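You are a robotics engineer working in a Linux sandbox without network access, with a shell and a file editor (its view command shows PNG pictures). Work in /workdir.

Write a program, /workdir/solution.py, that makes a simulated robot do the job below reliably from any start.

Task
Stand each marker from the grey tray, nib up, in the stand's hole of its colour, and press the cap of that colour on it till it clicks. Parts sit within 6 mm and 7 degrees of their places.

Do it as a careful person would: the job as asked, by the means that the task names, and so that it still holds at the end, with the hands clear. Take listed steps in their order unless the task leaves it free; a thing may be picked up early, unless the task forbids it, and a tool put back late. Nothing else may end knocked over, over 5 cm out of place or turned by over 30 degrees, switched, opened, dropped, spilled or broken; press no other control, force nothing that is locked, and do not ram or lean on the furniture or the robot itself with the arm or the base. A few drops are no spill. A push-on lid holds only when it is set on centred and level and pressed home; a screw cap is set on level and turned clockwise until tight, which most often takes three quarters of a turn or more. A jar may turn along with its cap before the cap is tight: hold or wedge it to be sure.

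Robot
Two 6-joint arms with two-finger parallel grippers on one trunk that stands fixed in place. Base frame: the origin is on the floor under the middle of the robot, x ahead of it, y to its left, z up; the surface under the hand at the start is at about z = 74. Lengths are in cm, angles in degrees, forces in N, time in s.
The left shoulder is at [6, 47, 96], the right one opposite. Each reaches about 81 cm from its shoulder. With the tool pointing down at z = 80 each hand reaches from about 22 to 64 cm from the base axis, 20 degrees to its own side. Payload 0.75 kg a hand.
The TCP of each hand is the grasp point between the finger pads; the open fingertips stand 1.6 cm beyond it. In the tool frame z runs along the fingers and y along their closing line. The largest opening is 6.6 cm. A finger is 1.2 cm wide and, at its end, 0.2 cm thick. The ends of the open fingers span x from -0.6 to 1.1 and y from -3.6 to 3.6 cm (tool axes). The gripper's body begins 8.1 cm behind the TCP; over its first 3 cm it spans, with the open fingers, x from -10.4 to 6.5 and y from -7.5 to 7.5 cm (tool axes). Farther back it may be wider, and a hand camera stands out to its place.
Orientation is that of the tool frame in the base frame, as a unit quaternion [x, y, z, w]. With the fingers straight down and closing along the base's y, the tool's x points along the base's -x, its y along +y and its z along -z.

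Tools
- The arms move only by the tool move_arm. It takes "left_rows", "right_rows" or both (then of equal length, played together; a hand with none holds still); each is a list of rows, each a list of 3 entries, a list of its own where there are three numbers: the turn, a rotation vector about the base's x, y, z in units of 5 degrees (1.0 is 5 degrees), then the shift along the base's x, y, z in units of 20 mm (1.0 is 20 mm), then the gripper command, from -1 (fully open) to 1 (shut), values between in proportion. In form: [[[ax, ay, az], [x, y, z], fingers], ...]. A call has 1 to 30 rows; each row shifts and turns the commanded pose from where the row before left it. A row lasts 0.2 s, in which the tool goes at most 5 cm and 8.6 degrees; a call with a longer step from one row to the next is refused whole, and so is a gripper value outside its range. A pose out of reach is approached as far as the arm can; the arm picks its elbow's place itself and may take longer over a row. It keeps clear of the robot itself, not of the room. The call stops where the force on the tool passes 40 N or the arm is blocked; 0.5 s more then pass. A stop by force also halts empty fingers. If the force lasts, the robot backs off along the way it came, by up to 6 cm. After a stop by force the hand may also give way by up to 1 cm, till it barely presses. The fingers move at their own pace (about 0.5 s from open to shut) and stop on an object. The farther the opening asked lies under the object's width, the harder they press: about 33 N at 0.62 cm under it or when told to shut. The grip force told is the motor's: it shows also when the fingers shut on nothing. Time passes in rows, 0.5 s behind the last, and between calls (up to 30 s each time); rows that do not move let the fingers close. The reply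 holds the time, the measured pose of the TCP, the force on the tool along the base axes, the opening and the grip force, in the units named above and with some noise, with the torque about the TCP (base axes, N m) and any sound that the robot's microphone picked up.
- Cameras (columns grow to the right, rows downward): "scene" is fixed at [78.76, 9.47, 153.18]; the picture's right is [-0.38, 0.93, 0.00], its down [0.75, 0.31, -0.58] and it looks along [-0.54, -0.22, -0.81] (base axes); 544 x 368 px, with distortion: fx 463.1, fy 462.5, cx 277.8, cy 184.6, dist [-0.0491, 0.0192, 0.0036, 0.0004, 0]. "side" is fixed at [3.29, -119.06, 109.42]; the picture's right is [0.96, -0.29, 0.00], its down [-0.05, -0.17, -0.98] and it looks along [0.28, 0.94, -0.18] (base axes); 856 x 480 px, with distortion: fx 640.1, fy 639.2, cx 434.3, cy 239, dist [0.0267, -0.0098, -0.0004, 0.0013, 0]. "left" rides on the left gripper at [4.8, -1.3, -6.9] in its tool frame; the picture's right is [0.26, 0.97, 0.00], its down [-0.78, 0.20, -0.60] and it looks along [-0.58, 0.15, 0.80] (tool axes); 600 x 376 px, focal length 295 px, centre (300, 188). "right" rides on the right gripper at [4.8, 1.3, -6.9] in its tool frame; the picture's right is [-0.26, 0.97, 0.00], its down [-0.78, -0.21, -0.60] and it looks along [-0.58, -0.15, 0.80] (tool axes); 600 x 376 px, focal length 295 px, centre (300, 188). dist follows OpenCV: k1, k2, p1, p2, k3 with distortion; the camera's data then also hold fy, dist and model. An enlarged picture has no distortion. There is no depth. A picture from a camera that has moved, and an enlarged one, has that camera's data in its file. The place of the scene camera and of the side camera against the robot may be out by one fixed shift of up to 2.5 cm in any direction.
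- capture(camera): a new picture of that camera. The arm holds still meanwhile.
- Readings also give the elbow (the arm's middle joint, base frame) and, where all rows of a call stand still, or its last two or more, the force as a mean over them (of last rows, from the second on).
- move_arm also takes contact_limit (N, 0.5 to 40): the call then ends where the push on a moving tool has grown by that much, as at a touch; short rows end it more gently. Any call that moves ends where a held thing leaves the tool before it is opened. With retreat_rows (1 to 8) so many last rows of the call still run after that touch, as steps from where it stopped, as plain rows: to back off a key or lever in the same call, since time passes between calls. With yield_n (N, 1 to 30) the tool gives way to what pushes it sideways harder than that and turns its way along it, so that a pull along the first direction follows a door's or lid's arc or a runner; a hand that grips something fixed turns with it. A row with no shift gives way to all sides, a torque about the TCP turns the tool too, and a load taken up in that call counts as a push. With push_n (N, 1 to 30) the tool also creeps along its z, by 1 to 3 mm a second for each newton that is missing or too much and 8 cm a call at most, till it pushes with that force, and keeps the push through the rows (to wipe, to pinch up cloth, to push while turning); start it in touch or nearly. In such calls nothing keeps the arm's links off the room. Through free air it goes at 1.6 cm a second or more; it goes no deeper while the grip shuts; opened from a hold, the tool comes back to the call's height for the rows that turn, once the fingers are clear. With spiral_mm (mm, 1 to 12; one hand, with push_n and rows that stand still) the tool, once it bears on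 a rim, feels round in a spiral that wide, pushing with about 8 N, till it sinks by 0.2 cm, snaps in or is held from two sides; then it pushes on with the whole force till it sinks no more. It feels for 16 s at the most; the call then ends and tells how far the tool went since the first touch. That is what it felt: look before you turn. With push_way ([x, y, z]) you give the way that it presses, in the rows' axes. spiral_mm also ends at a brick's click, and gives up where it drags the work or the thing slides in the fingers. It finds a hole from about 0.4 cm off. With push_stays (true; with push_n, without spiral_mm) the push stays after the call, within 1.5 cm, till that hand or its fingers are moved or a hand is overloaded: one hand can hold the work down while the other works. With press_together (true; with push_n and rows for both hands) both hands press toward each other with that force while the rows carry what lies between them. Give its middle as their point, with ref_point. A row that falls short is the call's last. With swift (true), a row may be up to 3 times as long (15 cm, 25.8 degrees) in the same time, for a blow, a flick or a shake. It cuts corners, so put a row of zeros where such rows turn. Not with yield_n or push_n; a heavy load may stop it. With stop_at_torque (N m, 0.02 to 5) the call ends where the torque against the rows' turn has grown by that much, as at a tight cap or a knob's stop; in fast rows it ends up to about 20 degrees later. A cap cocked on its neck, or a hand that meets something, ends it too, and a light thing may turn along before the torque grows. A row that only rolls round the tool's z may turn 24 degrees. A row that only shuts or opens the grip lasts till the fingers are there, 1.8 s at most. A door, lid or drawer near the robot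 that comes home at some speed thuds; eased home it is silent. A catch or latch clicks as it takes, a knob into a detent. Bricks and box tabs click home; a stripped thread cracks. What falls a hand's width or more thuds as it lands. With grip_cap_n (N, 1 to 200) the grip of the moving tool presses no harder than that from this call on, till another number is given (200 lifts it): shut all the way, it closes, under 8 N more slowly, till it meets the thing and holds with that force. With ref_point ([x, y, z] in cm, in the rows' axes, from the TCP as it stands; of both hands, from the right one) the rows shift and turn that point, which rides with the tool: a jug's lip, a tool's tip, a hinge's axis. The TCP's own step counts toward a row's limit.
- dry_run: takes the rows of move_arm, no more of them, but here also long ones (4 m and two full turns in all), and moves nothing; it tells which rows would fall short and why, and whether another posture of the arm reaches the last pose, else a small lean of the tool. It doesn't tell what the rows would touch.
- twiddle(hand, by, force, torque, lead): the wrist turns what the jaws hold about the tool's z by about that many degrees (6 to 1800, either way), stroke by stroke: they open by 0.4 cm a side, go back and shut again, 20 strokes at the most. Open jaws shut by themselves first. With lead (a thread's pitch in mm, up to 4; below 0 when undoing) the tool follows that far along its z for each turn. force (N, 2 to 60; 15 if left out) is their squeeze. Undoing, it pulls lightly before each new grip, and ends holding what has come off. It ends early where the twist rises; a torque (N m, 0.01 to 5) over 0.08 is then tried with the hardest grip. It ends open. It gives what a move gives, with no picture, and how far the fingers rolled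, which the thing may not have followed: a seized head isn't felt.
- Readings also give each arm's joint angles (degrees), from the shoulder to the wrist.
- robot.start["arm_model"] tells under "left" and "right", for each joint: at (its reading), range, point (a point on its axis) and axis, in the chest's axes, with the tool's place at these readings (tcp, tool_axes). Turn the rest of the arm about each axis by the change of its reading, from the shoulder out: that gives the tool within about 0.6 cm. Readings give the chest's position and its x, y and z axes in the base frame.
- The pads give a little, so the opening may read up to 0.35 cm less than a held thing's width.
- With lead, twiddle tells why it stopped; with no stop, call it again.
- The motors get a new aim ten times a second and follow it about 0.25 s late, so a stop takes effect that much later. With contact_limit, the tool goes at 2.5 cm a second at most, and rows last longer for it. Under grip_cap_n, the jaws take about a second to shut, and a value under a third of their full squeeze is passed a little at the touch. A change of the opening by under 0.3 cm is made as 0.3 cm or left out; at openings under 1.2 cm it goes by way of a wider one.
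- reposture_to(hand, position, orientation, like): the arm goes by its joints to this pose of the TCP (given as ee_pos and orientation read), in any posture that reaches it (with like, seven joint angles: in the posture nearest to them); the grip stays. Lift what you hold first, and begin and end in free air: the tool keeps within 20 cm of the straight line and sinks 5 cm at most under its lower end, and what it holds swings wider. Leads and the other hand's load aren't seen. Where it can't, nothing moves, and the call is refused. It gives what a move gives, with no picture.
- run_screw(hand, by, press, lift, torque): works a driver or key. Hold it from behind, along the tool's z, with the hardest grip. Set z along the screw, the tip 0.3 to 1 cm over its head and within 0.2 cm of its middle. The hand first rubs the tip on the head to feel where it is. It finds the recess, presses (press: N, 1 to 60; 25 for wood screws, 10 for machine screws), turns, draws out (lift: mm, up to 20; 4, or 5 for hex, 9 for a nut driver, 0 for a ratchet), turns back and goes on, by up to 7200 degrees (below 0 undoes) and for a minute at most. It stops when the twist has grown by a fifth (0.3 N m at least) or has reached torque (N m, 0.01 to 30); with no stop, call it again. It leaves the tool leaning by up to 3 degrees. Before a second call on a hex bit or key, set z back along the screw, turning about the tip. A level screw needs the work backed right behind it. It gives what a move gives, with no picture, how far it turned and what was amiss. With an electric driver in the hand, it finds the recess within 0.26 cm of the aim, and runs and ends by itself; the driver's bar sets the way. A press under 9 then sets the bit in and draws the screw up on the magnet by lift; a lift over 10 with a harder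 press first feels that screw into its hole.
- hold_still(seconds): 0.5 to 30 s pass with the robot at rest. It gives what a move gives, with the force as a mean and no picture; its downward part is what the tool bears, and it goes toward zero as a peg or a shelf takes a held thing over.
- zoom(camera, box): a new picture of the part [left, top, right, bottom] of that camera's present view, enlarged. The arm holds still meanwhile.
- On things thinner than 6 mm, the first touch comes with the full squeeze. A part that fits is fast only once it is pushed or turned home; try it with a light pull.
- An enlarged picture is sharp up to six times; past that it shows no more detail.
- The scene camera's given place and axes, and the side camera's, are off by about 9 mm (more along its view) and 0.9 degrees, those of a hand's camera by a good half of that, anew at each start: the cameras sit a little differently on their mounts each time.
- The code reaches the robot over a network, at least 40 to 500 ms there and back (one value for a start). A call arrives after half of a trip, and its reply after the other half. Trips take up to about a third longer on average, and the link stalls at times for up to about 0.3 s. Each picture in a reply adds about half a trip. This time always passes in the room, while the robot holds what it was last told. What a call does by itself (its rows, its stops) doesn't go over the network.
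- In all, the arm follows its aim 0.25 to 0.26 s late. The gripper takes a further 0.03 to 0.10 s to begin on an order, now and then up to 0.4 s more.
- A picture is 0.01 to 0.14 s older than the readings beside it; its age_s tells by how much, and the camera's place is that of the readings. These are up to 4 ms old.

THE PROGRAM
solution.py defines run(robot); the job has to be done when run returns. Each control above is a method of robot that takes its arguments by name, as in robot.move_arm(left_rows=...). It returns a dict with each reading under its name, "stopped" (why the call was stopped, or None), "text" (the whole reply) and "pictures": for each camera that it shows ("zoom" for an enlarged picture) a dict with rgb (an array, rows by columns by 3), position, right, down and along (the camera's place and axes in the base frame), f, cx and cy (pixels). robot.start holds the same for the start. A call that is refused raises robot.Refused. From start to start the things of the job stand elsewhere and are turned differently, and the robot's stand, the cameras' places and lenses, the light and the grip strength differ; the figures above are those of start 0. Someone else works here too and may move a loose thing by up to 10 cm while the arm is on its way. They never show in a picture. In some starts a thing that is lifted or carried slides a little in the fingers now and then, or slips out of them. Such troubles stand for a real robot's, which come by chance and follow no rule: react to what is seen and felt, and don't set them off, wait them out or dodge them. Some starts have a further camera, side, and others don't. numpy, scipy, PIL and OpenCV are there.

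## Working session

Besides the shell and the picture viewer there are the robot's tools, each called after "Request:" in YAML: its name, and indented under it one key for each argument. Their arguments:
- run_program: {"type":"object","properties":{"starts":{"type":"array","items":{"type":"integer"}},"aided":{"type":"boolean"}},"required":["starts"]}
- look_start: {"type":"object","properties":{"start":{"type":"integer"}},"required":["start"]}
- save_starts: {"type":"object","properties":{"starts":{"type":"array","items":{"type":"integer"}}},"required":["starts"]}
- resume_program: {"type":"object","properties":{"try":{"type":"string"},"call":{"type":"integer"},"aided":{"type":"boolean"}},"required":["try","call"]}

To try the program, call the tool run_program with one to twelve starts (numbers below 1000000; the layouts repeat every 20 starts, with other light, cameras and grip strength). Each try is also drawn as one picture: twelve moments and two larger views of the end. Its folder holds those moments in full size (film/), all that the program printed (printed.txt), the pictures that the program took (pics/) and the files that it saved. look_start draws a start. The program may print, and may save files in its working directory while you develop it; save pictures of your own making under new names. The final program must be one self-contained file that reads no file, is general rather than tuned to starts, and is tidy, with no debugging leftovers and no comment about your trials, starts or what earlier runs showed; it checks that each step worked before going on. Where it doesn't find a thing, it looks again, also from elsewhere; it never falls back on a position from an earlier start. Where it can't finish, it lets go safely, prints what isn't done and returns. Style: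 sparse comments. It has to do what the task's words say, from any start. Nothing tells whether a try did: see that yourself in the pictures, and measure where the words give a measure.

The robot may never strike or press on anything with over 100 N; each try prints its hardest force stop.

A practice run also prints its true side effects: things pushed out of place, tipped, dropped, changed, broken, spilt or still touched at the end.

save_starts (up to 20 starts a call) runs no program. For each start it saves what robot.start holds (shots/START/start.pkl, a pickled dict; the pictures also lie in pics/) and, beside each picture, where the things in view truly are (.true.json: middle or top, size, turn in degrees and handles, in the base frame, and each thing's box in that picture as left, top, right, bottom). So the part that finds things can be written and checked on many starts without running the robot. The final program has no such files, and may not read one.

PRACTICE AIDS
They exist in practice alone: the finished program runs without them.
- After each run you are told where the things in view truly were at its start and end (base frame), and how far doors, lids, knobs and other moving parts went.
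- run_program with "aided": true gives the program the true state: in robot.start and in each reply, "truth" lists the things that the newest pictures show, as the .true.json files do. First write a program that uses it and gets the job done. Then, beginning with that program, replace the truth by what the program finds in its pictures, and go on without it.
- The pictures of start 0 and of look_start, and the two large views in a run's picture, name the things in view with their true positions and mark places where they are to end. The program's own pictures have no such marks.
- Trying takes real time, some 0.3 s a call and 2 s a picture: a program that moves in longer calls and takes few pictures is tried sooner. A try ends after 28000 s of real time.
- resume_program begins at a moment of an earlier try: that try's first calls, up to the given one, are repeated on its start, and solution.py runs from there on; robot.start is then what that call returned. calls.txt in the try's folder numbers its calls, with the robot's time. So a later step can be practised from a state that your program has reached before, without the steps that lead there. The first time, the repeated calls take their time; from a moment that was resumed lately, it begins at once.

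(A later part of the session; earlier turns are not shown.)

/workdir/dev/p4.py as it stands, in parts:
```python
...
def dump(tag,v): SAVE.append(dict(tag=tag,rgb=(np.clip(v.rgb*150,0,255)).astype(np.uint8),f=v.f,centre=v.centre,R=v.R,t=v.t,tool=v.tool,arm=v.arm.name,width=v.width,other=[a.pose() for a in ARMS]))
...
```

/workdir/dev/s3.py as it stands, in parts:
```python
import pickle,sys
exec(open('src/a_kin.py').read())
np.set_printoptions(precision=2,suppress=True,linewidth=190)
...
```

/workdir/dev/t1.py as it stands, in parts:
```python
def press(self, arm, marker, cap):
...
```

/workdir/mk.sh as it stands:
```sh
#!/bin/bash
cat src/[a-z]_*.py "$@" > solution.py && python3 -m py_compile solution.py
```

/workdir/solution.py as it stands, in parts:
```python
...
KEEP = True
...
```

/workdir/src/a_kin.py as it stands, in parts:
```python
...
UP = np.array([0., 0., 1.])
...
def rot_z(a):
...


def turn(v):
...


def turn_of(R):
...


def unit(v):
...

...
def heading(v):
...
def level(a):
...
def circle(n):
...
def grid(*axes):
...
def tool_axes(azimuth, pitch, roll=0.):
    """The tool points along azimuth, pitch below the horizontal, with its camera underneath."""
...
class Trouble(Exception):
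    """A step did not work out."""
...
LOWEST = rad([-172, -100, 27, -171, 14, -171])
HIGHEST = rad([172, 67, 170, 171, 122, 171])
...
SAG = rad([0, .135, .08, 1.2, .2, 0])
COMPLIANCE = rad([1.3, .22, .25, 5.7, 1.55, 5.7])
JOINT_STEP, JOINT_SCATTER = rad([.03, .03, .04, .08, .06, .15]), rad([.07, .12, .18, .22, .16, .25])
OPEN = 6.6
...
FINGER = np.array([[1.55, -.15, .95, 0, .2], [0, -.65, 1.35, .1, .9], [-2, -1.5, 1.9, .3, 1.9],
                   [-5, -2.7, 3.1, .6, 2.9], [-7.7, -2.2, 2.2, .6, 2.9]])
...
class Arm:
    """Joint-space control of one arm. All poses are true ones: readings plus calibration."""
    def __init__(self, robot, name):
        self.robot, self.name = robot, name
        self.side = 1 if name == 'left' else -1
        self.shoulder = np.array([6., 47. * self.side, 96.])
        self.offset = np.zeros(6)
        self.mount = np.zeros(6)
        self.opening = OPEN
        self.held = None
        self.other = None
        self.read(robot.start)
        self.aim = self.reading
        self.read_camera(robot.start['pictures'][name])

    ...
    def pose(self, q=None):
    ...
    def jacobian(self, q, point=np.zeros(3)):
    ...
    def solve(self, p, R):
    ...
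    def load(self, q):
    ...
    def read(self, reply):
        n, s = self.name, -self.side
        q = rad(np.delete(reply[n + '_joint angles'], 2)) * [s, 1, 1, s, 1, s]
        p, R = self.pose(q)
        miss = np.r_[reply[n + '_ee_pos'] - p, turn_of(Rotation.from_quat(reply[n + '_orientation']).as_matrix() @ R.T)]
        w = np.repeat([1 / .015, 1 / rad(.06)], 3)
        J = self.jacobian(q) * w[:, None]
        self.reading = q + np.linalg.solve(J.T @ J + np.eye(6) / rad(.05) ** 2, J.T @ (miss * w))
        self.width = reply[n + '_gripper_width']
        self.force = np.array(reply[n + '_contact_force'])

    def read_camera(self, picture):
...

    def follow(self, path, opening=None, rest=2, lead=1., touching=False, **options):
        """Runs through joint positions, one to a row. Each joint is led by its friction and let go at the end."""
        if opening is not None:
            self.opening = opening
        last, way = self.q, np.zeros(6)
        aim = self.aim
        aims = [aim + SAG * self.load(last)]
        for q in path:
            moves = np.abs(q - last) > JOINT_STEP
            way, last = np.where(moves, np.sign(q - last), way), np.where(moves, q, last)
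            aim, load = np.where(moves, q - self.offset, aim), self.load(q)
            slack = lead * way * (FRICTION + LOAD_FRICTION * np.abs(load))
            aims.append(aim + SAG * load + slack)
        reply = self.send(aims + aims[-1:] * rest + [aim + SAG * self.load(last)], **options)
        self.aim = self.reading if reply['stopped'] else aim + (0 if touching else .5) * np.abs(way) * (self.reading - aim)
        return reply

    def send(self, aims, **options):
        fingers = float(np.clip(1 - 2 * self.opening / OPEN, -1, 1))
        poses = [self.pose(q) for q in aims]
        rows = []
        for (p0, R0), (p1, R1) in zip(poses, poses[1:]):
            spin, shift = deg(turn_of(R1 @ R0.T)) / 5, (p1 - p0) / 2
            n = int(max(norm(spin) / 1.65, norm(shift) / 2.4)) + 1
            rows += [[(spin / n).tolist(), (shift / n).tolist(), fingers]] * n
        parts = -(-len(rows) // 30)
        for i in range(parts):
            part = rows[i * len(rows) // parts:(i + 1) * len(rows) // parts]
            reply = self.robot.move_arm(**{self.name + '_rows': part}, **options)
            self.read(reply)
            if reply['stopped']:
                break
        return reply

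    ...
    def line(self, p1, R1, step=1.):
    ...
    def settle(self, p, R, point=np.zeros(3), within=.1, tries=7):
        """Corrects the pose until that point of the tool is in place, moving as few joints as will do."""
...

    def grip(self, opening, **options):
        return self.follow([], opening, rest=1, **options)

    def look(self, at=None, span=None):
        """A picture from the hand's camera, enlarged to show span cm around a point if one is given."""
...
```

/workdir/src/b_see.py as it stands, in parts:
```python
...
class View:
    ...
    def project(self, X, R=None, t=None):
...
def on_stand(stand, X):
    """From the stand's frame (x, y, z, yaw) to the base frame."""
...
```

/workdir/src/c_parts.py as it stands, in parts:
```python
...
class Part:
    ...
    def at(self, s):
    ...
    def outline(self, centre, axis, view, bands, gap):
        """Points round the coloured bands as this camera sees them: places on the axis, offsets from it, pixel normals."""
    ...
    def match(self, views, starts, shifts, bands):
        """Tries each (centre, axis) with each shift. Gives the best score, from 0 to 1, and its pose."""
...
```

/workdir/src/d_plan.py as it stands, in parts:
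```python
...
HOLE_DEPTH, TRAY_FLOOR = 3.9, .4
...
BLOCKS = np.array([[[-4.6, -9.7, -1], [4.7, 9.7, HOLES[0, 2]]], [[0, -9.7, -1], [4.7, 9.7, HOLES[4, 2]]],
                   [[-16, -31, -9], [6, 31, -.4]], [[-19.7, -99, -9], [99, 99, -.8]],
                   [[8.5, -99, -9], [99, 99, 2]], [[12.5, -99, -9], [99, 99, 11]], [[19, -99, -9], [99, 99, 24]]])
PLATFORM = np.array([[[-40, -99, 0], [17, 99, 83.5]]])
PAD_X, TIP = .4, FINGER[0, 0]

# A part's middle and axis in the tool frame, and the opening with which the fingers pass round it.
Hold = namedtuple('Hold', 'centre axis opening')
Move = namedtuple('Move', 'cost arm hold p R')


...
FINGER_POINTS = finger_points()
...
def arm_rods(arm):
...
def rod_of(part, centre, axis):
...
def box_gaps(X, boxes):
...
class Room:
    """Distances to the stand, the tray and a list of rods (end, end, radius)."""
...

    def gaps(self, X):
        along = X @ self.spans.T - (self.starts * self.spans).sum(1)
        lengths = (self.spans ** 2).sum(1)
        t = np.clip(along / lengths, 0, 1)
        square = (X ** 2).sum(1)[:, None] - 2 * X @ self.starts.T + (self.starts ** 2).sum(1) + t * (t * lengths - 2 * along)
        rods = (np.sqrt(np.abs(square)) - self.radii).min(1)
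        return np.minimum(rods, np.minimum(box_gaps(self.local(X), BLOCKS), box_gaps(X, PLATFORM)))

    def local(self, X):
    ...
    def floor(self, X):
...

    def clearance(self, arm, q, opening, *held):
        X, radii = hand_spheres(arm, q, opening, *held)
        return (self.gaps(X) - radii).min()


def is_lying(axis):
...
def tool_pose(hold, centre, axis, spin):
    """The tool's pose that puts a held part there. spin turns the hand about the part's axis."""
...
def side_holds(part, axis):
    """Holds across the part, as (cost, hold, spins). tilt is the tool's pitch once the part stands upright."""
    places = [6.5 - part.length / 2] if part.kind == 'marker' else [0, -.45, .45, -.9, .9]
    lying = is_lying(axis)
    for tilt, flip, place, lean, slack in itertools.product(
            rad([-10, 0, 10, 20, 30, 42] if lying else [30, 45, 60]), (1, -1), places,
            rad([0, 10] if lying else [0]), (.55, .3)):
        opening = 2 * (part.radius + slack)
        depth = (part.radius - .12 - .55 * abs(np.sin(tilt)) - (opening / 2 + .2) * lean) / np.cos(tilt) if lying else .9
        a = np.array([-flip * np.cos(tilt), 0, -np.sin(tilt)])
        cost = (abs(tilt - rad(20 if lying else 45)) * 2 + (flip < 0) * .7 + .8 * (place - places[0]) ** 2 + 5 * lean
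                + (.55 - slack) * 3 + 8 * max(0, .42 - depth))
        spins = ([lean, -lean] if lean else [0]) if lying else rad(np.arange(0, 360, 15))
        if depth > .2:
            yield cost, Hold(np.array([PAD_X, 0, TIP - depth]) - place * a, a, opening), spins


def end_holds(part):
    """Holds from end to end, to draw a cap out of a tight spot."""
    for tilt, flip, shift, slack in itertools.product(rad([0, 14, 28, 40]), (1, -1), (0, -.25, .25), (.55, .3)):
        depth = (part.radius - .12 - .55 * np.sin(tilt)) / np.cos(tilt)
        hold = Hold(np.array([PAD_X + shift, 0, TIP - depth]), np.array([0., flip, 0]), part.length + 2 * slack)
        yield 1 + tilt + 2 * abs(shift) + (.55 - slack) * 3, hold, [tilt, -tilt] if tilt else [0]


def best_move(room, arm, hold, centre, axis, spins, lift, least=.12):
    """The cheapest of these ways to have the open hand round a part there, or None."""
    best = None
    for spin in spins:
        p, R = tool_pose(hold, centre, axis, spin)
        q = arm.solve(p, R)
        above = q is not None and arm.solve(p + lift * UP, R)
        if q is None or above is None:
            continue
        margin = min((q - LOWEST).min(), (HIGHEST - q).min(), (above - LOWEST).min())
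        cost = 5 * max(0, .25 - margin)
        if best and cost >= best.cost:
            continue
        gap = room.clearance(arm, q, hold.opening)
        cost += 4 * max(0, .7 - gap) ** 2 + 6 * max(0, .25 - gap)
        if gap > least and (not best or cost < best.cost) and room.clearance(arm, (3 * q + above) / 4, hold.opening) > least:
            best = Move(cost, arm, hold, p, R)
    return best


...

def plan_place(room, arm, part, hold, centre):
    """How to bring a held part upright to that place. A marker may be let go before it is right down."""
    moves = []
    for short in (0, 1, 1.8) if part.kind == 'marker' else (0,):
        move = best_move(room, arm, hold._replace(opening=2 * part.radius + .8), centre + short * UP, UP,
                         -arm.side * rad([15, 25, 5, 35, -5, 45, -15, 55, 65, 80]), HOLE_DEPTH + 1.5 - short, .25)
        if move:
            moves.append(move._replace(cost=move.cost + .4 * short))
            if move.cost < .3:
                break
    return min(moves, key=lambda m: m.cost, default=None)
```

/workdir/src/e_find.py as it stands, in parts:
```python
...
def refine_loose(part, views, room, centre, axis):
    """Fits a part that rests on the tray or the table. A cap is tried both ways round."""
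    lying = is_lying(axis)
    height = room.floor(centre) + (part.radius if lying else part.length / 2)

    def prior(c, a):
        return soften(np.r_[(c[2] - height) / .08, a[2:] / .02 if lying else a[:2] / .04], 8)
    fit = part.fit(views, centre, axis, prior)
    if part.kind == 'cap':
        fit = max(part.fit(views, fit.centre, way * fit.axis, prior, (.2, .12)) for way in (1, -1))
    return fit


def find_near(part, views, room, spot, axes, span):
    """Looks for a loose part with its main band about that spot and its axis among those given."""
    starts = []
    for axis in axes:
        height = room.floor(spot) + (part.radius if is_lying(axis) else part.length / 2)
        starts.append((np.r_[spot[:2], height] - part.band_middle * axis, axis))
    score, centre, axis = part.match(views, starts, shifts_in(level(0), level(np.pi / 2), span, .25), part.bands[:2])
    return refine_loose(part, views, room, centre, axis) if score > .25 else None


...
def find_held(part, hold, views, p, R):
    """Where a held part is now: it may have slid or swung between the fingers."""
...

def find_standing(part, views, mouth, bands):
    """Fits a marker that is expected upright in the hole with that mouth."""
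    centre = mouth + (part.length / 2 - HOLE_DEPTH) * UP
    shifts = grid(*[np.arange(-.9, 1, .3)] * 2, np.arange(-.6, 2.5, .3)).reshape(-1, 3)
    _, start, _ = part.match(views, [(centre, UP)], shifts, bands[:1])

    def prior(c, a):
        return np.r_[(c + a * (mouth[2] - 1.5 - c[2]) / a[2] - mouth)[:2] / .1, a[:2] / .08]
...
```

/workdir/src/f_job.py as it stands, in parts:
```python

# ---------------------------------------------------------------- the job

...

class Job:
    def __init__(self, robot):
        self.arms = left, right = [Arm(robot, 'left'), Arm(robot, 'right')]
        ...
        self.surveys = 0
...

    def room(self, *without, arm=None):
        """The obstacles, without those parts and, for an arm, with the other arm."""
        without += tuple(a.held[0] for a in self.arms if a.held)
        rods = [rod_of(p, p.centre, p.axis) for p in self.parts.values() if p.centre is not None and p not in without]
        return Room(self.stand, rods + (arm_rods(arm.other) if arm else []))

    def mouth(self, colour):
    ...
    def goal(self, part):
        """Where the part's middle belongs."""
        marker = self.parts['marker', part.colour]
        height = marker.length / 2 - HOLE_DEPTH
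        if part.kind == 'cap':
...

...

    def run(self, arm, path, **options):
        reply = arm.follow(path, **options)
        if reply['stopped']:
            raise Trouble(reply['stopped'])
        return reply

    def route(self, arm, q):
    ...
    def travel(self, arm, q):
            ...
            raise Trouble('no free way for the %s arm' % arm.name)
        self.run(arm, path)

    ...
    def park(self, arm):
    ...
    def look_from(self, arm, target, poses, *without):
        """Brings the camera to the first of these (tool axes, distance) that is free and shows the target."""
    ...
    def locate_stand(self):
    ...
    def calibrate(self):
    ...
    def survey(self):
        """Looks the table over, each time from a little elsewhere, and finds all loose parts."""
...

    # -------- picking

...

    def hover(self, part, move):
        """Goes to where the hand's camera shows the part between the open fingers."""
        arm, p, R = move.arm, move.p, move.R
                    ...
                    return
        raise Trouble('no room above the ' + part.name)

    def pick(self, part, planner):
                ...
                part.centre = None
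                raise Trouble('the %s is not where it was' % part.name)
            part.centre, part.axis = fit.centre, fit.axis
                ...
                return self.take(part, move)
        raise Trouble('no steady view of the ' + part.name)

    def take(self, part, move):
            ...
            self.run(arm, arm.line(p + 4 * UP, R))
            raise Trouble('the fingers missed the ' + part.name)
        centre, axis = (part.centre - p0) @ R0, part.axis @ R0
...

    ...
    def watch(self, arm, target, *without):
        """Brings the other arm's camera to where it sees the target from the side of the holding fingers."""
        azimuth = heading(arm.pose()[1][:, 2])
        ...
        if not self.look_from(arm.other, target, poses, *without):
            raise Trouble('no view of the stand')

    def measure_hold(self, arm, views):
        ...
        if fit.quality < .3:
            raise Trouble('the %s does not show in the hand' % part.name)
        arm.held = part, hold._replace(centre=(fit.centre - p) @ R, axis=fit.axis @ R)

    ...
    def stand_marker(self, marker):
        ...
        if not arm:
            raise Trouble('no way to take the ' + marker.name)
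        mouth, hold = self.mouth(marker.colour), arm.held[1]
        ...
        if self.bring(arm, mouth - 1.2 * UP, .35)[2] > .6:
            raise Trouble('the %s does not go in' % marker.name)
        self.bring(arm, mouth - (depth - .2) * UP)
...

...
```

```bash
cd /workdir && python3 - <<'EOF'
import re
def sub(path, old, new, count=1):
    s = open(path).read()
    assert old in s, (path, old)
    open(path, 'w').write(s.replace(old, new, count))
k = 'src/a_kin.py'
sub(k, "COMPLIANCE = rad([1.3, .22, .25, 5.7, 1.55, 5.7])", "COMPLIANCE = rad([.22, .22, .2, 1.07, .46, 1.5])")
sub(k, "        self.other = None\n", "        self.other = None\n        self.clicked = False\n")
sub(k, "        self.force = np.array(reply[n + '_contact_force'])\n", "        self.clicked |= any(sound in str(reply.get('heard')) for sound in ('snap', 'click'))\n")
sub(k, '''    def grip(self, opening, **options):
        return self.follow([], opening, rest=1, **options)
''', '''    def press(self, point, most):
        """Pushes down with that point of the tool, harder and harder, till a click is heard."""
        aim, force = self.aim + SAG * self.load(self.q), 0
        give = COMPLIANCE * (self.jacobian(self.q, point)[:3].T @ -UP) / 100
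        while force < most and not self.clicked:
            if self.send([aim + give * (force + more) for more in (0, 1.5, 3, 3)])['stopped']:
                self.aim = self.reading
                return
            force += 3
        self.send([aim + give * force * share for share in (1, .7, .3, 0, 0)])

    def grip(self, opening):
        return self.follow([], opening, rest=1)
''')
sub(k, "def follow(self, path, opening=None, rest=2, lead=1., touching=False, **options):", "def follow(self, path, opening=None, rest=2, lead=1.):")
sub(k, "[aim + SAG * self.load(last)], **options)", "[aim + SAG * self.load(last)])")
sub(k, "aim + (0 if touching else .5) * np.abs(way)", "aim + .5 * np.abs(way)")
sub(k, "def send(self, aims, **options):", "def send(self, aims):")
sub(k, "part}, **options)", "part})")

p = 'src/d_plan.py'
sub(p, '''# A part's middle and axis in the tool frame, and the opening with which the fingers pass round it.
Hold = namedtuple('Hold', 'centre axis opening')
Move = namedtuple('Move', 'cost arm hold p R')
''', '''SPOTS = grid([-9.25, -2.5, 0, 2.5], np.r_[-28:-11:2, 12:29:2], [0]).reshape(-1, 3)

# A part's middle and axis in the tool frame, the opening with which the fingers pass round it,
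# and the hand's turns about the part's axis at which the fingers clear what the part rests on.
Hold = namedtuple('Hold', 'centre axis opening spins')
Move = namedtuple('Move', 'cost arm hold p R gap')
''')
sub(p, '''    def gaps(self, X):
        along''', '''    def rod_gaps(self, X):
        along''')
sub(p, '''        rods = (np.sqrt(np.abs(square)) - self.radii).min(1)
        return np.minimum(rods, np.minimum(box_gaps(self.local(X), BLOCKS), box_gaps(X, PLATFORM)))
''', '''        return (np.sqrt(np.abs(square)) - self.radii).min(1)

    def gaps(self, X):
        return np.minimum(self.rod_gaps(X), np.minimum(box_gaps(self.local(X), BLOCKS), box_gaps(X, PLATFORM)))
''')
sub(p, '''    def clearance(self''', '''    def resting(self, part, spot, axis):
        """The middle of a part that rests at that spot."""
        return np.r_[spot[:2], self.floor(spot) + (part.radius if is_lying(axis) else part.length / 2)]

    def clearance(self''')
sub(p, '''"""Holds across the part, as (cost, hold, spins).''', '''"""Holds across the part, as (cost, hold).''')
sub(p, "yield cost, Hold(np.array([PAD_X, 0, TIP - depth]) - place * a, a, opening), spins", "yield cost, Hold(np.array([PAD_X, 0, TIP - depth]) - place * a, a, opening, spins)")
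sub(p, '''        hold = Hold(np.array([PAD_X + shift, 0, TIP - depth]), np.array([0., flip, 0]), part.length + 2 * slack)
        yield 1 + tilt + 2 * abs(shift) + (.55 - slack) * 3, hold, [tilt, -tilt] if tilt else [0]
''', '''        centre, spins = np.array([PAD_X + shift, 0, TIP - depth]), [tilt, -tilt] if tilt else [0]
        yield 1 + tilt + 2 * abs(shift) + (.55 - slack) * 3, Hold(centre, np.array([0., flip, 0]), part.length + 2 * slack, spins)


def is_endwise(hold):
    return abs(hold.axis[1]) > .5
''')
s = open(p).read()
a, b = s.index('def best_move'), s.index('def plan_place')
s = s[:a] + '''def best_move(room, arm, hold, centre, axis, lift=4, least=.12):
    """The cheapest way to have the open hand round a part there, or None."""
    best = None
    for spin in hold.spins:
        p, R = tool_pose(hold, centre, axis, spin)
        q = arm.solve(p, R)
        above = q is not None and arm.solve(p + lift * UP, R)
        if q is None or above is None:
            continue
        margin = min((q - LOWEST).min(), (HIGHEST - q).min(), (above - LOWEST).min())
        cost = 5 * max(0, .25 - margin)
        if best and cost >= best.cost:
            continue
        gap = room.clearance(arm, q, hold.opening)
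        cost += 4 * max(0, .7 - gap) ** 2 + 6 * max(0, .25 - gap)
        if gap > least and (not best or cost < best.cost) and room.clearance(arm, (3 * q + above) / 4, hold.opening) > least:
            best = Move(cost, arm, hold, p, R, gap)
    return best


def plan_pick(room, arms, centre, axis, holds, onward=lambda arm, hold: 0, least=.12):
    """The cheapest pick, counting the onward cost of each hold, or None."""
    best = Move(np.inf, *[None] * 5)
    for (cost, hold), arm in itertools.product(sorted(holds, key=lambda h: h[0]), arms):
        if cost >= best.cost:
            break
        move = best_move(room, arm, hold, centre, axis, least=least)
        if move and cost + move.cost < best.cost:
            best = min(best, move._replace(cost=cost + move.cost + onward(arm, hold)), key=cost_of)
    return best if best.arm else None


def cost_of(move):
    return move.cost if move else np.inf


''' + s[b:]
a = s.index('def plan_place')
s = s[:a] + '''def plan_place(room, arm, part, hold, centre):
    """How to bring a held part upright to that place, or None. A marker may be let go before it is right down."""
    if is_endwise(hold):
        return None
    hold = hold._replace(opening=2 * part.radius + .8, spins=-arm.side * rad([15, 25, 5, 35, -5, 45, -15, 55, 65, 80]))
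    best = None
    for short in (0, 1, 1.8) if part.kind == 'marker' else (0,):
        if .4 * short < cost_of(best):
            move = best_move(room, arm, hold, centre + short * UP, UP, HOLE_DEPTH + 1.5 - short, .25)
            best = min(best, move and move._replace(cost=move.cost + .4 * short), key=cost_of)
    return best


def resting_places(room, part, lying):
    """Free places on the tray, as (cost, centre, axis), the roomiest first."""
    places = []
    for spot, axis in itertools.product(on_stand(room.stand, SPOTS), circle(12) if lying else [UP]):
        centre = room.resting(part, spot, axis)
        X = np.linspace(*rod_of(part, centre, axis)[:2], 12)
        gap = min(room.rod_gaps(X).min(), box_gaps(room.local(X), BLOCKS[:1]).min() - .5) - part.radius
        if gap > .5:
            places.append((max(0, 2.5 - gap), centre, axis))
    return sorted(places, key=lambda place: place[0])
'''
open(p, 'w').write(s)

f = 'src/e_find.py'
sub(f, "    height = room.floor(centre) + (part.radius if lying else part.length / 2)\n", "    height = room.resting(part, centre, axis)[2]\n")
sub(f, '''    starts = []
    for axis in axes:
        height = room.floor(spot) + (part.radius if is_lying(axis) else part.length / 2)
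        starts.append((np.r_[spot[:2], height] - part.band_middle * axis, axis))
''', '''    starts = [(room.resting(part, spot, axis) - part.band_middle * axis, axis) for axis in axes]
''')
s = open(f).read()
a = s.index('def find_standing')
s = s[:a] + '''def find_standing(part, views, mouth, centre):
    """Fits a part that is expected upright about there, over the mouth of its hole."""
    bands = part.bands[::2]
    shifts = grid(*[np.arange(-.9, 1, .3)] * 2, np.arange(-.6, 2.5, .3)).reshape(-1, 3)
    _, start, _ = part.match(views, [(centre, UP)], shifts, bands[:1])

    def prior(c, a):
        return np.r_[(c + a * (mouth[2] - 1.5 - c[2]) / a[2] - mouth)[:2] / .1, a[:2] / .08]
    return part.fit(views, start, UP, prior, bands=bands)
'''
open(f, 'w').write(s)

s = open('src/f_job.py').read()
a = s.index("    # -------- picking")
cell = s[:a].rstrip() + '\n'
cell = cell.replace("# ---------------------------------------------------------------- the job", "# ---------------------------------------------------------------- the workplace")
cell = cell.replace("class Job:\n", 'class Workplace:\n    """The arms, the stand and the parts: where they are and how to move among them."""\n\n')
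cell = cell.replace('''    def room(self, *without, arm=None):
        """The obstacles, without those parts and, for an arm, with the other arm."""
        without += tuple(a.held[0] for a in self.arms if a.held)
        rods = [rod_of(p, p.centre, p.axis) for p in self.parts.values() if p.centre is not None and p not in without]
        return Room(self.stand, rods + (arm_rods(arm.other) if arm else []))
''', '''    def room(self, *without, arm=None, done=()):
        """The obstacles: without some parts, with those in done at their goals and, for an arm, with the other arm."""
        without += tuple(a.held[0] for a in self.arms if a.held)
        rods = [rod_of(p, self.goal(p), UP) if p in done else rod_of(p, p.centre, p.axis)
                for p in self.parts.values() if p not in without and (p in done or p.centre is not None)]
        return Room(self.stand, rods + (arm_rods(arm.other) if arm else []))

    def loose(self):
        return [p for p in self.parts.values() if not p.placed and p.centre is not None]

    def marker_of(self, part):
        return self.parts['marker', part.colour]
''')
cell = cell.replace("        marker = self.parts['marker', part.colour]\n        height", "        marker = self.marker_of(part)\n        height")
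cell = cell.replace('''    def run(self, arm, path, **options):
        reply = arm.follow(path, **options)
        if reply['stopped']:
            raise Trouble(reply['stopped'])
        return reply
''', '''    def go(self, arm, path):
        stopped = arm.follow(path)['stopped']
        if stopped:
            raise Trouble(stopped)
''').replace('self.run(', 'self.go(')
open('src/f_work.py', 'w').write(cell)
import os; os.rename('src/f_job.py', 'dev/old_f_job.py')
EOF
cat > src/g_job.py <<'EOF'


# ---------------------------------------------------------------- the job

class Job(Workplace):

    # -------- choosing a pick

    def direct_pick(self, part, centre, axis, done=(), dearest=np.inf):
        """The best pick after which the part can go straight to its goal, or None."""
        at_goal = self.room(part, self.marker_of(part), done=done)
        return plan_pick(self.room(part, done=done), self.arms, centre, axis,
                         [h for h in side_holds(part, axis) if h[0] < dearest],
                         lambda arm, hold: cost_of(plan_place(at_goal, arm, part, hold, self.goal(part))))

    def any_pick(self, part, *without, done=(), least=.12):
        holds = list(side_holds(part, part.axis))
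        if part.kind == 'cap' and is_lying(part.axis):
            holds += end_holds(part)
        return plan_pick(self.room(part, *without, done=done), self.arms, part.centre, part.axis, holds, least=least)

    def best_pick(self, part):
        direct = self.direct_pick(part, part.centre, part.axis)
        if cost_of(direct) < EASY:
            return direct
        spare = self.any_pick(part)
        return direct if cost_of(direct) < cost_of(spare) + 2 else spare or self.any_pick(part, least=-.3)

    # -------- picking

    def hover(self, part, move):
        """Goes to where the hand's camera shows the part between the open fingers."""
        arm, p, R = move.arm, move.p, move.R
        self.park(arm.other)
        room, inward = self.room(arm=arm), level(heading(arm.shoulder - p))
        for offset in (-7 * R[:, 2], 7 * UP, 7 * UP + 2 * inward, 4.5 * UP, 11 * UP + 3 * inward):
            for opening in (OPEN, 4.6, move.hold.opening):
                q = arm.solve(p + offset, R)
                if q is not None and room.clearance(arm, q, opening) > .6:
                    if arm.width > opening + .2:
                        arm.grip(opening)
                    self.travel(arm, q)
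                    if arm.width < opening - .2:
                        arm.grip(opening)
                    return
        raise Trouble('no room above the ' + part.name)

    def look_closely(self, arm, part):
        view = arm.look(part.centre, part.length + 3)
        axes = [rot_z(a) @ part.axis for a in rad([0, -8, 8] if part.kind == 'cap' else [0])]
        fit = find_near(part, [view], self.room(), part.at(part.band_middle), axes, .75)
        if not fit or fit.quality < .5:
            part.centre = None
            raise Trouble('the %s is not where it was' % part.name)
        part.centre, part.axis = fit.centre, fit.axis

    def pick(self, part, planner):
        """Plans a pick, checks the part from close by, plans anew if need be, and takes it."""
        for _ in range(4):
            plan = planner(part)
            if not plan:
                raise Trouble('no way to take the ' + part.name)
            self.hover(part, plan)
            self.look_closely(plan.arm, part)
            move = best_move(self.room(part), plan.arm, plan.hold, part.centre, part.axis, least=min(.3, plan.gap - .1))
            if move and norm(turn_of(move.R @ plan.R.T)) < rad(25):
                self.take(part, move)
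                p, R = plan.arm.pose()
                self.go(plan.arm, plan.arm.line(p + 4 * UP, R, .8))
                return plan.arm
        raise Trouble('no steady view of the ' + part.name)

    def take(self, part, move):
        arm, hold, p, R = move.arm, move.hold, move.p, move.R
        tip = np.array([PAD_X, 0, TIP])
        near = p + 1.5 * unit(UP - R[:, 2])
        arm.grip(hold.opening)
        self.go(arm, arm.line(near, R, .9))
        arm.settle(near, R, tip, .13)
        self.go(arm, arm.line(p, R, .4))
        arm.settle(p, R, tip, .12, 3)
        p0, R0 = arm.pose()
        if (p0 + R0 @ tip - p - R @ tip)[2] < .3:
            arm.grip(0)
        width = part.length if is_endwise(hold) else 2 * part.radius
        if arm.opening or not width - .55 < arm.width < width + .25:
            arm.grip(hold.opening)
            self.go(arm, arm.line(p + 4 * UP, R))
            raise Trouble('the fingers missed the ' + part.name)
        p, R = arm.pose()
        axis = hold.axis if is_endwise(hold) else unit(part.axis @ R * [1, 0, 1])
        arm.held = part, hold._replace(centre=(part.centre - p) @ R * [1, 0, 1], axis=axis)

    def put_down(self, arm):
        """Lays what the hand holds on the tray, where it will be easy to take when its turn comes."""
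        part, hold = arm.held
        self.park(arm.other)
        room, parts = self.room(), list(self.parts.values())
        best = np.inf, None, part.centre, part.axis
        for cost, centre, axis in resting_places(room, part, is_lying(part.axis)) + [(20, part.centre, part.axis)]:
            if cost + .7 > best[0]:
                break
            move = best_move(room, arm, hold, centre, axis, least=.3 if cost < 20 else -1)
            if move and cost + move.cost < best[0]:
                onward = self.direct_pick(part, centre, axis, parts[:parts.index(part)], 1.2)
                cost += move.cost + min(cost_of(onward), 6 + .3 * abs(centre[1]))
                best = min(best, (cost, move, centre, axis), key=lambda b: b[0])
        _, move, centre, axis = best
        if not move:
            raise Trouble('no place for the ' + part.name)
        lowest = (move.p + FINGER_POINTS @ move.R.T)[:, 2].min()
        p = move.p + max(0, room.floor(centre) + .1 - lowest) * UP
        self.travel(arm, arm.solve(move.p + 4 * UP, move.R))
        self.go(arm, arm.line(p + .7 * UP, move.R, .8))
        arm.settle(p + .7 * UP, move.R, hold.centre, .15)
        self.go(arm, arm.line(p, move.R, .3))
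        arm.held, part.centre, part.axis = None, centre, axis
        arm.grip(hold.opening)
        self.go(arm, arm.line(move.p + 4 * UP, move.R, .8))

    def shift(self, part):
        arm = self.pick(part, self.any_pick)
        self.put_down(arm)

    def make_way(self, part):
        """Moves a loose neighbour aside if it makes this part hard to take."""
        cost = min(cost_of(self.any_pick(part)), 9)
        for other in self.loose() if cost > EASY else []:
            if (other is not part and norm(other.centre - part.centre) < 3 + (other.length + part.length) / 2
                    and cost_of(self.any_pick(part, other)) < cost - 1.5 and cost_of(self.any_pick(other)) < cost):
                self.shift(other)
                return

    def clear_round(self, marker):
        """Moves the loose parts away that would be hard to take once this marker stands."""
        for other in self.loose():
            if other is not marker:
                later = cost_of(self.any_pick(other, done=[marker, self.parts['cap', marker.colour]]))
                if later > EASY and later > cost_of(self.any_pick(other)) + .5:
                    self.make_way(other)
                    self.shift(other)

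    def fetch(self, part):
        """Takes the part, if need be by way of another place, and gives the move that brings it to its goal."""
        self.make_way(part)
        for _ in range(4):
            arm = self.pick(part, self.best_pick)
            move = plan_place(self.room(self.marker_of(part)), arm, part, arm.held[1], self.goal(part))
            if move:
                return move
            self.put_down(arm)
        raise Trouble('no hold by which to place the ' + part.name)

    # -------- placing

    def watch(self, arm, target, *without):
        """Brings the other arm's camera to where it sees the target from the side of the holding fingers."""
        azimuth = heading(arm.pose()[1][:, 2])
        poses = [(tool_axes(azimuth + arm.side * rad(angle), rad(pitch)), distance)
                 for distance in (27, 33) for pitch in (45, 35, 58) for angle in (70, 55, 85, 100, 42)]
        if not self.look_from(arm.other, target, poses, *without):
            raise Trouble('no view of the stand')

    def measure_hold(self, arm, views):
        part, hold = arm.held
        p, R = arm.pose()
        fit = find_held(part, hold, views, p, R)
        if fit.quality < .3:
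            raise Trouble('the %s does not show in the hand' % part.name)
        arm.held = part, hold._replace(centre=(fit.centre - p) @ R, axis=fit.axis @ R)

    def measure_standing(self, part, views):
        """Notes where the part stands. Gives how far that is above its goal, or infinity if it isn't seen."""
        fit = find_standing(part, views, self.mouth(part.colour), self.goal(part))
        if fit.quality < .35:
            return np.inf
        part.centre, part.axis = fit.centre, fit.axis
        return (fit.centre - self.goal(part))[2]

    def bring(self, arm, end, axis=UP, step=.6, within=None):
        """Brings the held part's foot there, turning the hand as little as can be. Gives how high it stayed."""
        part, hold = arm.held
        foot = hold.centre - hold.axis * part.length / 2
        R = arm.pose()[1]
        for _ in range(2):
            R = turn(np.cross(R @ hold.axis, axis)) @ R
        self.go(arm, arm.line(end - R @ foot, R, step))
        if within:
            arm.settle(end - R @ foot, R, foot, within)
        p, R = arm.pose()
        return (p + R @ foot - end)[2]

    def let_go(self, arm):
        part, arm.held = arm.held[0], None
        part.centre, part.axis = self.goal(part), UP
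        arm.grip(2 * part.radius + 1)
        p, R = arm.pose()
        self.go(arm, arm.line(p - 4 * level(heading(R[:, 2])) + 3 * UP, R, .8))

    def insert(self, arm, marker, depth):
        mouth = self.mouth(marker.colour)
        for _ in range(3):
            self.measure_hold(arm, [arm.other.look(mouth + 7 * UP, 19), arm.look()])
            before = arm.pose()[0]
            self.bring(arm, mouth + .5 * UP, within=.1)
            if norm(arm.pose()[0] - before - [0, 0, 1] * (arm.pose()[0] - before)) < .5:
                break
        if self.bring(arm, mouth - 1.2 * UP, step=.35) < .6 and self.bring(arm, mouth - (depth - .2) * UP) < .8:
            return True
        self.bring(arm, mouth + 1.5 * UP)
        return False

    def stand_marker(self, marker):
        self.clear_round(marker)
        move = self.fetch(marker)
        arm, mouth = move.arm, self.mouth(marker.colour)
        depth = mouth[2] - (move.p + move.R @ move.hold.centre)[2] + marker.length / 2
        self.travel(arm, arm.solve(move.p + (depth + 1.5) * UP, move.R))
        self.watch(arm, mouth + 6 * UP)
        if not any(self.insert(arm, marker, depth) for _ in range(3)):
            raise Trouble('the %s does not go in' % marker.name)
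        self.let_go(arm)
        marker.placed = self.measure_standing(marker, [arm.other.look(mouth + 5 * UP, 14), arm.look()]) < .5
        if not marker.placed:
            raise Trouble('the %s does not stand in its hole' % marker.name)

    def set_on(self, arm, marker):
        for _ in range(3):
            nib = marker.at(marker.length / 2)
            views = [arm.other.look(nib, 10), arm.look(nib, 9)]
            self.measure_hold(arm, views)
            self.measure_standing(marker, views)
            before = arm.pose()[0]
            self.bring(arm, marker.at(marker.length / 2 + .4), marker.axis, within=.09)
            if norm((arm.pose()[0] - before)[:2]) < .4:
                break
        seat = marker.bands[0][-1][0]
        arm.clicked = False
        if all(self.bring(arm, marker.at(seat + h), marker.axis, .3) < .7 or arm.clicked for h in (1, 0)):
            cap, hold = arm.held
            arm.press(hold.centre - hold.axis * cap.length / 2, 27)
        if not arm.clicked:
            self.bring(arm, marker.at(marker.length / 2 + 1), marker.axis)
        return arm.clicked

    def cap_marker(self, cap):
        marker = self.marker_of(cap)
        move = self.fetch(cap)
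        arm = move.arm
        self.travel(arm, arm.solve(move.p + 4 * UP, move.R))
        self.watch(arm, marker.at(marker.length / 2), marker)
        if not any(self.set_on(arm, marker) for _ in range(3)):
            raise Trouble('the %s does not click' % cap.name)
        self.let_go(arm)
        cap.placed = self.measure_standing(cap, [a.look(self.goal(cap), 9) for a in self.arms]) < .5
        if not cap.placed:
            raise Trouble('the %s does not sit on its marker' % cap.name)

    # -------- all in all

    def recover(self):
        """Frees the hands and looks the table over again."""
        for arm in self.arms:
            if arm.held:
                arm.grip(0)
                if arm.width > .5:
                    self.put_down(arm)
                else:
                    arm.held[0].centre = arm.held = None
        self.survey()

    def work(self):
        self.locate_stand()
        self.calibrate()
        self.survey()
        for part in self.parts.values():
            for _ in range(5):
                if part.placed or not (part.kind == 'marker' or self.marker_of(part).placed):
                    break
                try:
                    if part.centre is None:
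                        raise Trouble('the %s was not found' % part.name)
                    (self.stand_marker if part.kind == 'marker' else self.cap_marker)(part)
                except Trouble as trouble:
                    print(trouble)
                    self.recover()
        for arm in self.arms:
            self.park(arm)


def run(robot):
    job = Job(robot)
    try:
        job.work()
    except (Trouble, robot.Refused) as trouble:
        print(trouble)
    missing = [part.name for part in job.parts.values() if not part.placed]
    print('Not done: ' + ', '.join(missing) if missing else 'All markers stand in their holes with their caps on.')
EOF
python3 - <<'EOF'
s=open('/workdir/src/d_plan.py').read()
s=s.replace("PAD_X, TIP = .4, FINGER[0, 0]\n\nSPOTS = grid([-9.25, -2.5, 0, 2.5], np.r_[-28:-11:2, 12:29:2], [0]).reshape(-1, 3)\n","SPOTS = grid([-9.25, -2.5, 0, 2.5], np.r_[-28:-11:2, 12:29:2], [0]).reshape(-1, 3)\nPAD_X, TIP = .4, FINGER[0, 0]\nEASY = 3\n")
open('/workdir/src/d_plan.py','w').write(s)
s=open('/workdir/src/g_job.py').read()
s=s.replace("if norm(arm.pose()[0] - before - [0, 0, 1] * (arm.pose()[0] - before)) < .5:","if norm((arm.pose()[0] - before)[:2]) < .5:")
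open('/workdir/src/g_job.py','w').write(s)
EOF
./mk.sh && echo ok
```

```text
ok
```

```bash
cd /workdir && cat > dev/hook.py <<'EOF'


# ================= development hooks
import pickle, time, traceback, builtins
np.set_printoptions(precision=2, suppress=True, linewidth=190)
OUT = open('log.txt', 'w'); STATE = dict(n=0, t=0, truth={}, k=0); KEEP = True
def note(*a):
    builtins.print(f"[{STATE['n']} {STATE['t']:.0f}s]", *a, file=OUT, flush=True)
def print(*a):
    note('PRINT', *a); builtins.print(f"[{STATE['n']}]", str(a[0])[:110])
class Proxy:
    def __init__(s, r): s.r = r; s.start = r.start; s.Refused = r.Refused; s.take(r.start)
    def take(s, rep):
        for t in rep.get('truth') or []:
            STATE['truth'][t['name']] = t
    def __getattr__(s, name):
        def call(**k):
            rep = getattr(s.r, name)(**k); STATE['n'] += 1; STATE['t'] = rep.get('time', STATE['t']); s.take(rep)
            extra = {x: rep[x] for x in rep if name != 'zoom' and x not in ('pictures', 'text', 'truth', 'stopped', 'time') and not x.startswith(('left', 'right', 'chest', 'taken', 'stop'))}
            if name == 'move_arm':
                h = 'left' if 'left_rows' in k else 'right'; F = np.array(rep[h + '_contact_force'])
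                if rep.get('stopped') or extra or norm(F) > 9: note(name, h, rep.get('stopped') or '', extra or '', 'F', F, 'w', rep[h + '_gripper_width'])
            elif extra: note(name, extra)
            return rep
        return call
def true_pose(part):
    for n, t in STATE['truth'].items():
        w = n.split()
        if w[0] == part.colour and w[-1] == part.kind: return t
def overlay(tag, part, fit, views, bands=None):
    ims = []
    for v in views[:3]:
        im = np.clip(v.rgb[..., ::-1] * 200, 0, 255).astype(np.uint8).copy()
        e = cv2.morphologyEx(v.free, cv2.MORPH_GRADIENT, np.ones((2, 2), np.uint8)); im[e > 0] = (0, 160, 255)
        if fit:
            s, o, n = part.outline(fit.centre, fit.axis, v, bands or part.bands, .15)
            for u in np.clip(v.project(fit.centre + s * fit.axis + o), -999, 999): cv2.circle(im, (int(u[0] * 8), int(u[1] * 8)), 7, (255, 255, 0), -1, cv2.LINE_AA, 3)
        ims.append(cv2.resize(im, (600, 376)))
    cv2.imwrite(f"o{STATE['n']:04d}_{tag}_{part.colour}_{part.kind}.jpg", np.hstack(ims))
def report(tag, part, fit, more=''):
    t = true_pose(part)
    if not fit: return note(tag, part.name, 'NONE', t and t['centre'])
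    s = f"q {fit.quality:.2f} c {fit.centre} yaw {deg(heading(fit.axis)):.0f} tilt {deg(np.arccos(np.clip(fit.axis[2], -1, 1))):.1f}"
    if t: s += f" | err {fit.centre - t['centre']} tyaw {t['yaw']} ttilt {t.get('tilt')}"
    note(tag, part.name, s, more)
def packed(views):
    return [{k: (np.clip(x * 150, 0, 255).astype(np.uint8) if k == 'rgb' else x) for k, x in v.__dict__.items() if k not in ('arm', 'paints')} for v in views]
def keep(tag, part, views, *args):
    if KEEP: pickle.dump((tag, part.kind, part.colour, packed(views), args, true_pose(part)), open(f"v{STATE['n']:04d}_{tag}_{part.colour}_{part.kind}.pkl", 'wb'))
_any, _near, _held, _standing, _cal = find_anywhere, find_near, find_held, find_standing, calibrate
def find_anywhere(part, views, room, *a):
    if STATE.get('sv') != STATE['n']:
        STATE['sv'] = STATE['n']
        if KEEP: pickle.dump((packed(views), room.stand, dict(STATE['truth'])), open(f"s{STATE['n']:04d}.pkl", 'wb'))
    STATE['quiet'] = True; f = _any(part, views, room, *a); STATE['quiet'] = False; report('survey', part, f); return f
def find_near(part, views, room, *a):
    f = _near(part, views, room, *a)
    if not STATE.get('quiet'): report('near', part, f); overlay('near', part, f, views); keep('near', part, views, room.stand, *a)
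    return f
def find_held(part, hold, views, p, R):
    f = _held(part, hold, views, p, R); report('held', part, f, f"slid {(f.centre - p) @ R - hold.centre} {deg(np.cross(hold.axis, f.axis @ R))}"); overlay('held', part, f, views)
    keep('held', part, views, tuple(hold), p, R)
    return f
def find_standing(part, views, mouth, centre):
    f = _standing(part, views, mouth, centre); report('standing', part, f, f"off {f.centre - centre}"); overlay('stand', part, f, views, part.bands[::2])
    keep('standing', part, views, mouth, centre)
    return f
def calibrate(arms, stand, sightings):
    r = _cal(arms, stand, sightings); STATE['cal'] = (len(sightings), r[0], round(float(r[1]), 2)); return r
_settle = Arm.settle
def settle(s, p, R, point=np.zeros(3), *a, **k):
    n = STATE['n']; r = _settle(s, p, R, point, *a, **k); p0, R0 = s.pose()
    if not r or STATE['n'] - n > 3: note('settle', STATE['n'] - n, p0 + R0 @ point - p - R @ point, round(deg(norm(turn_of(R @ R0.T))), 2))
    return r
Arm.settle = settle
def traced(name, show=lambda *a: '', after=None):
    f = getattr(Job, name)
    def g(s, *a, **k):
        if show: note('>', name, show(s, *a))
        try: r = f(s, *a, **k)
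        except Trouble as e: note('!', name, e); raise
        if after: note('<', name, after(r, s, *a))
        return r
    setattr(Job, name, g)
def about(m):
    h = m.hold
    return f"{m.arm.name} cost {m.cost:.1f} gap {m.gap:.2f} open {h.opening:.2f} c {h.centre} " + ('end' if abs(h.axis[1]) > .5 else f"tilt {deg(np.arcsin(-h.axis[2])):.0f}{' flip' if h.axis[0] > 0 else ''}") + f" q {deg(m.arm.solve(m.p, m.R)).round()}"
traced('take', lambda s, part, m: part.name + ' ' + about(m), lambda r, s, part, m: m.arm.width)
traced('let_go', lambda s, arm, *a: f"{arm.width} {arm.pose()[0]} {deg(arm.q).round()}")
traced('survey', lambda s, *a: STATE.get('cal') if not s.surveys else '')
traced('shift', lambda s, part: part.name)
traced('put_down', lambda s, arm: arm.held[0].name, lambda r, s, arm: '')
traced('bring', None, lambda r, s, arm, end, *a: f"{end} high {r:.2f}")
_run = run
def run(robot):
    t0 = time.process_time()
    try: _run(Proxy(robot))
    except Exception:
        traceback.print_exc(file=OUT); builtins.print(traceback.format_exc()[-400:])
    note('cpu', time.process_time() - t0); OUT.close()
EOF
./mk.sh dev/hook.py && echo ok
```

```text
ok
```

Request:
run_program:
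  starts: [0,1]
  aided: true

```text
start 0: the program ran to its end; ended at 2174 s after 1013 calls; force stops 0; side effects: none; picture: runs/009_start0/film.png
truly, at the start (base frame, cm): yellow sketch marker middle [42.2, 7.5, 75.1], turned -90.0 degrees; pink sketch marker middle [42.2, -20.5, 75.1], turned -90.0 degrees; purple sketch marker middle [42.2, 16.5, 75.1], turned -90.0 degrees; orange sketch marker middle [42.2, -29.5, 75.1], turned -90.0 degrees; black whiteboard marker middle [41.5, 12.0, 75.2], turned -90.0 degrees; blue whiteboard marker middle [41.5, -34.0, 75.2], turned -90.0 degrees; red whiteboard marker middle [41.5, 21.0, 75.2], turned -90.0 degrees; green whiteboard marker middle [41.5, -25.0, 75.2], turned -90.0 degrees; black cap middle [51.3, -25.6, 75.2], turned -107.0 degrees; blue cap middle [32.0, -10.7, 74.8], turned 111.0 degrees; red cap middle [40.5, -10.5, 75.2], turned 140.0 degrees; green cap middle [51.2, 6.9, 75.2], turned 95.0 degrees; yellow cap middle [32.6, -7.3, 74.7], turned 83.0 degrees; pink cap middle [39.8, -39.3, 74.7], turned -6.0 degrees; purple cap middle [36.6, -7.3, 75.1], turned 140.0 degrees; orange cap middle [42.8, -6.1, 75.1], turned 124.0 degrees
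truly, at the end (base frame, cm): yellow sketch marker middle [47.4, 0.8, 81.5], turned -115.0 degrees; pink sketch marker middle [47.2, -4.0, 81.5], turned -77.0 degrees; purple sketch marker middle [47.2, -8.9, 81.5], turned -125.0 degrees; orange sketch marker middle [47.4, -13.6, 81.5], turned -86.0 degrees; black whiteboard marker middle [52.0, 0.8, 82.4], turned -116.0 degrees; blue whiteboard marker middle [52.0, -4.0, 82.4], turned -76.0 degrees; red whiteboard marker middle [52.0, -8.9, 82.4], turned -124.0 degrees; green whiteboard marker middle [51.9, -13.8, 82.4], turned -84.0 degrees; black cap middle [52.0, 0.8, 87.4], turned -163.0 degrees; blue cap middle [52.0, -4.0, 87.4], turned -156.0 degrees; red cap middle [52.0, -8.9, 87.4], turned -170.0 degrees; green cap middle [52.2, 7.4, 75.2], turned 1.0 degrees; yellow cap middle [47.4, 0.8, 87.4], turned -166.0 degrees; pink cap middle [47.3, -4.0, 87.4], turned -167.0 degrees; purple cap middle [47.3, -8.9, 87.4], turned -164.0 degrees; orange cap middle [47.4, -13.6, 87.4], turned -165.0 degrees
[259] no hold by which to place the green cap
[349] no hold by which to place the green cap
[429] no hold by which to place the green cap
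[519] no hold by which to place the green cap
[606] no hold by which to place the green cap
[868] the orange cap does not click
[1013] Not done: green cap

start 1: the program ran to its end; ended at 1496 s after 635 calls; force stops 0; side effects: none; picture: runs/009_start1/film.png
truly, at the start (base frame, cm): yellow sketch marker middle [47.2, 12.5, 75.1], turned -90.0 degrees; pink sketch marker middle [47.2, -15.5, 75.1], turned -90.0 degrees; purple sketch marker middle [47.2, 21.5, 75.1], turned -90.0 degrees; orange sketch marker middle [47.2, -24.5, 75.1], turned -90.0 degrees; black whiteboard marker middle [46.5, 17.0, 75.2], turned -90.0 degrees; blue whiteboard marker middle [46.5, -29.0, 75.2], turned -90.0 degrees; red whiteboard marker middle [46.5, 26.0, 75.2], turned -90.0 degrees; green whiteboard marker middle [46.5, -20.0, 75.2], turned -90.0 degrees; black cap middle [35.3, -30.5, 74.8], turned 41.0 degrees; blue cap middle [37.4, -15.3, 74.8], turned -144.0 degrees; red cap middle [46.7, -5.1, 75.2], turned 42.0 degrees; green cap middle [40.7, 9.0, 75.2], turned 178.0 degrees; yellow cap middle [55.8, -24.6, 75.1], turned 176.0 degrees; pink cap middle [42.4, -0.5, 75.1], turned 166.0 degrees; purple cap middle [36.8, -2.8, 74.7], turned 126.0 degrees; orange cap middle [46.9, 4.3, 75.1], turned -113.0 degrees
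truly, at the end (base frame, cm): yellow sketch marker middle [52.2, 5.6, 81.5], turned -108.0 degrees; pink sketch marker middle [52.2, 0.9, 81.5], turned -66.0 degrees; purple sketch marker middle [52.4, -3.8, 81.5], turned -115.0 degrees; orange sketch marker middle [52.3, -8.6, 81.5], turned -72.0 degrees; black whiteboard marker middle [57.0, 5.8, 82.4], turned -104.0 degrees; blue whiteboard marker middle [57.0, 1.0, 82.4], turned -74.0 degrees; red whiteboard marker middle [57.0, -3.9, 82.4], turned -113.0 degrees; green whiteboard marker middle [57.1, -8.8, 82.4], turned -74.0 degrees; black cap middle [57.0, 5.8, 87.4], turned -157.0 degrees; blue cap middle [57.0, 1.0, 87.4], turned -167.0 degrees; red cap middle [57.0, -3.9, 87.4], turned 158.0 degrees; green cap middle [57.1, -8.8, 87.4], turned 155.0 degrees; yellow cap middle [52.3, 5.6, 87.4], turned -154.0 degrees; pink cap middle [52.3, 0.9, 87.4], turned 165.0 degrees; purple cap middle [52.4, -3.8, 87.4], turned -162.0 degrees; orange cap middle [52.3, -8.6, 87.4], turned 133.0 degrees
[635] All markers stand in their holes with their caps on.
```

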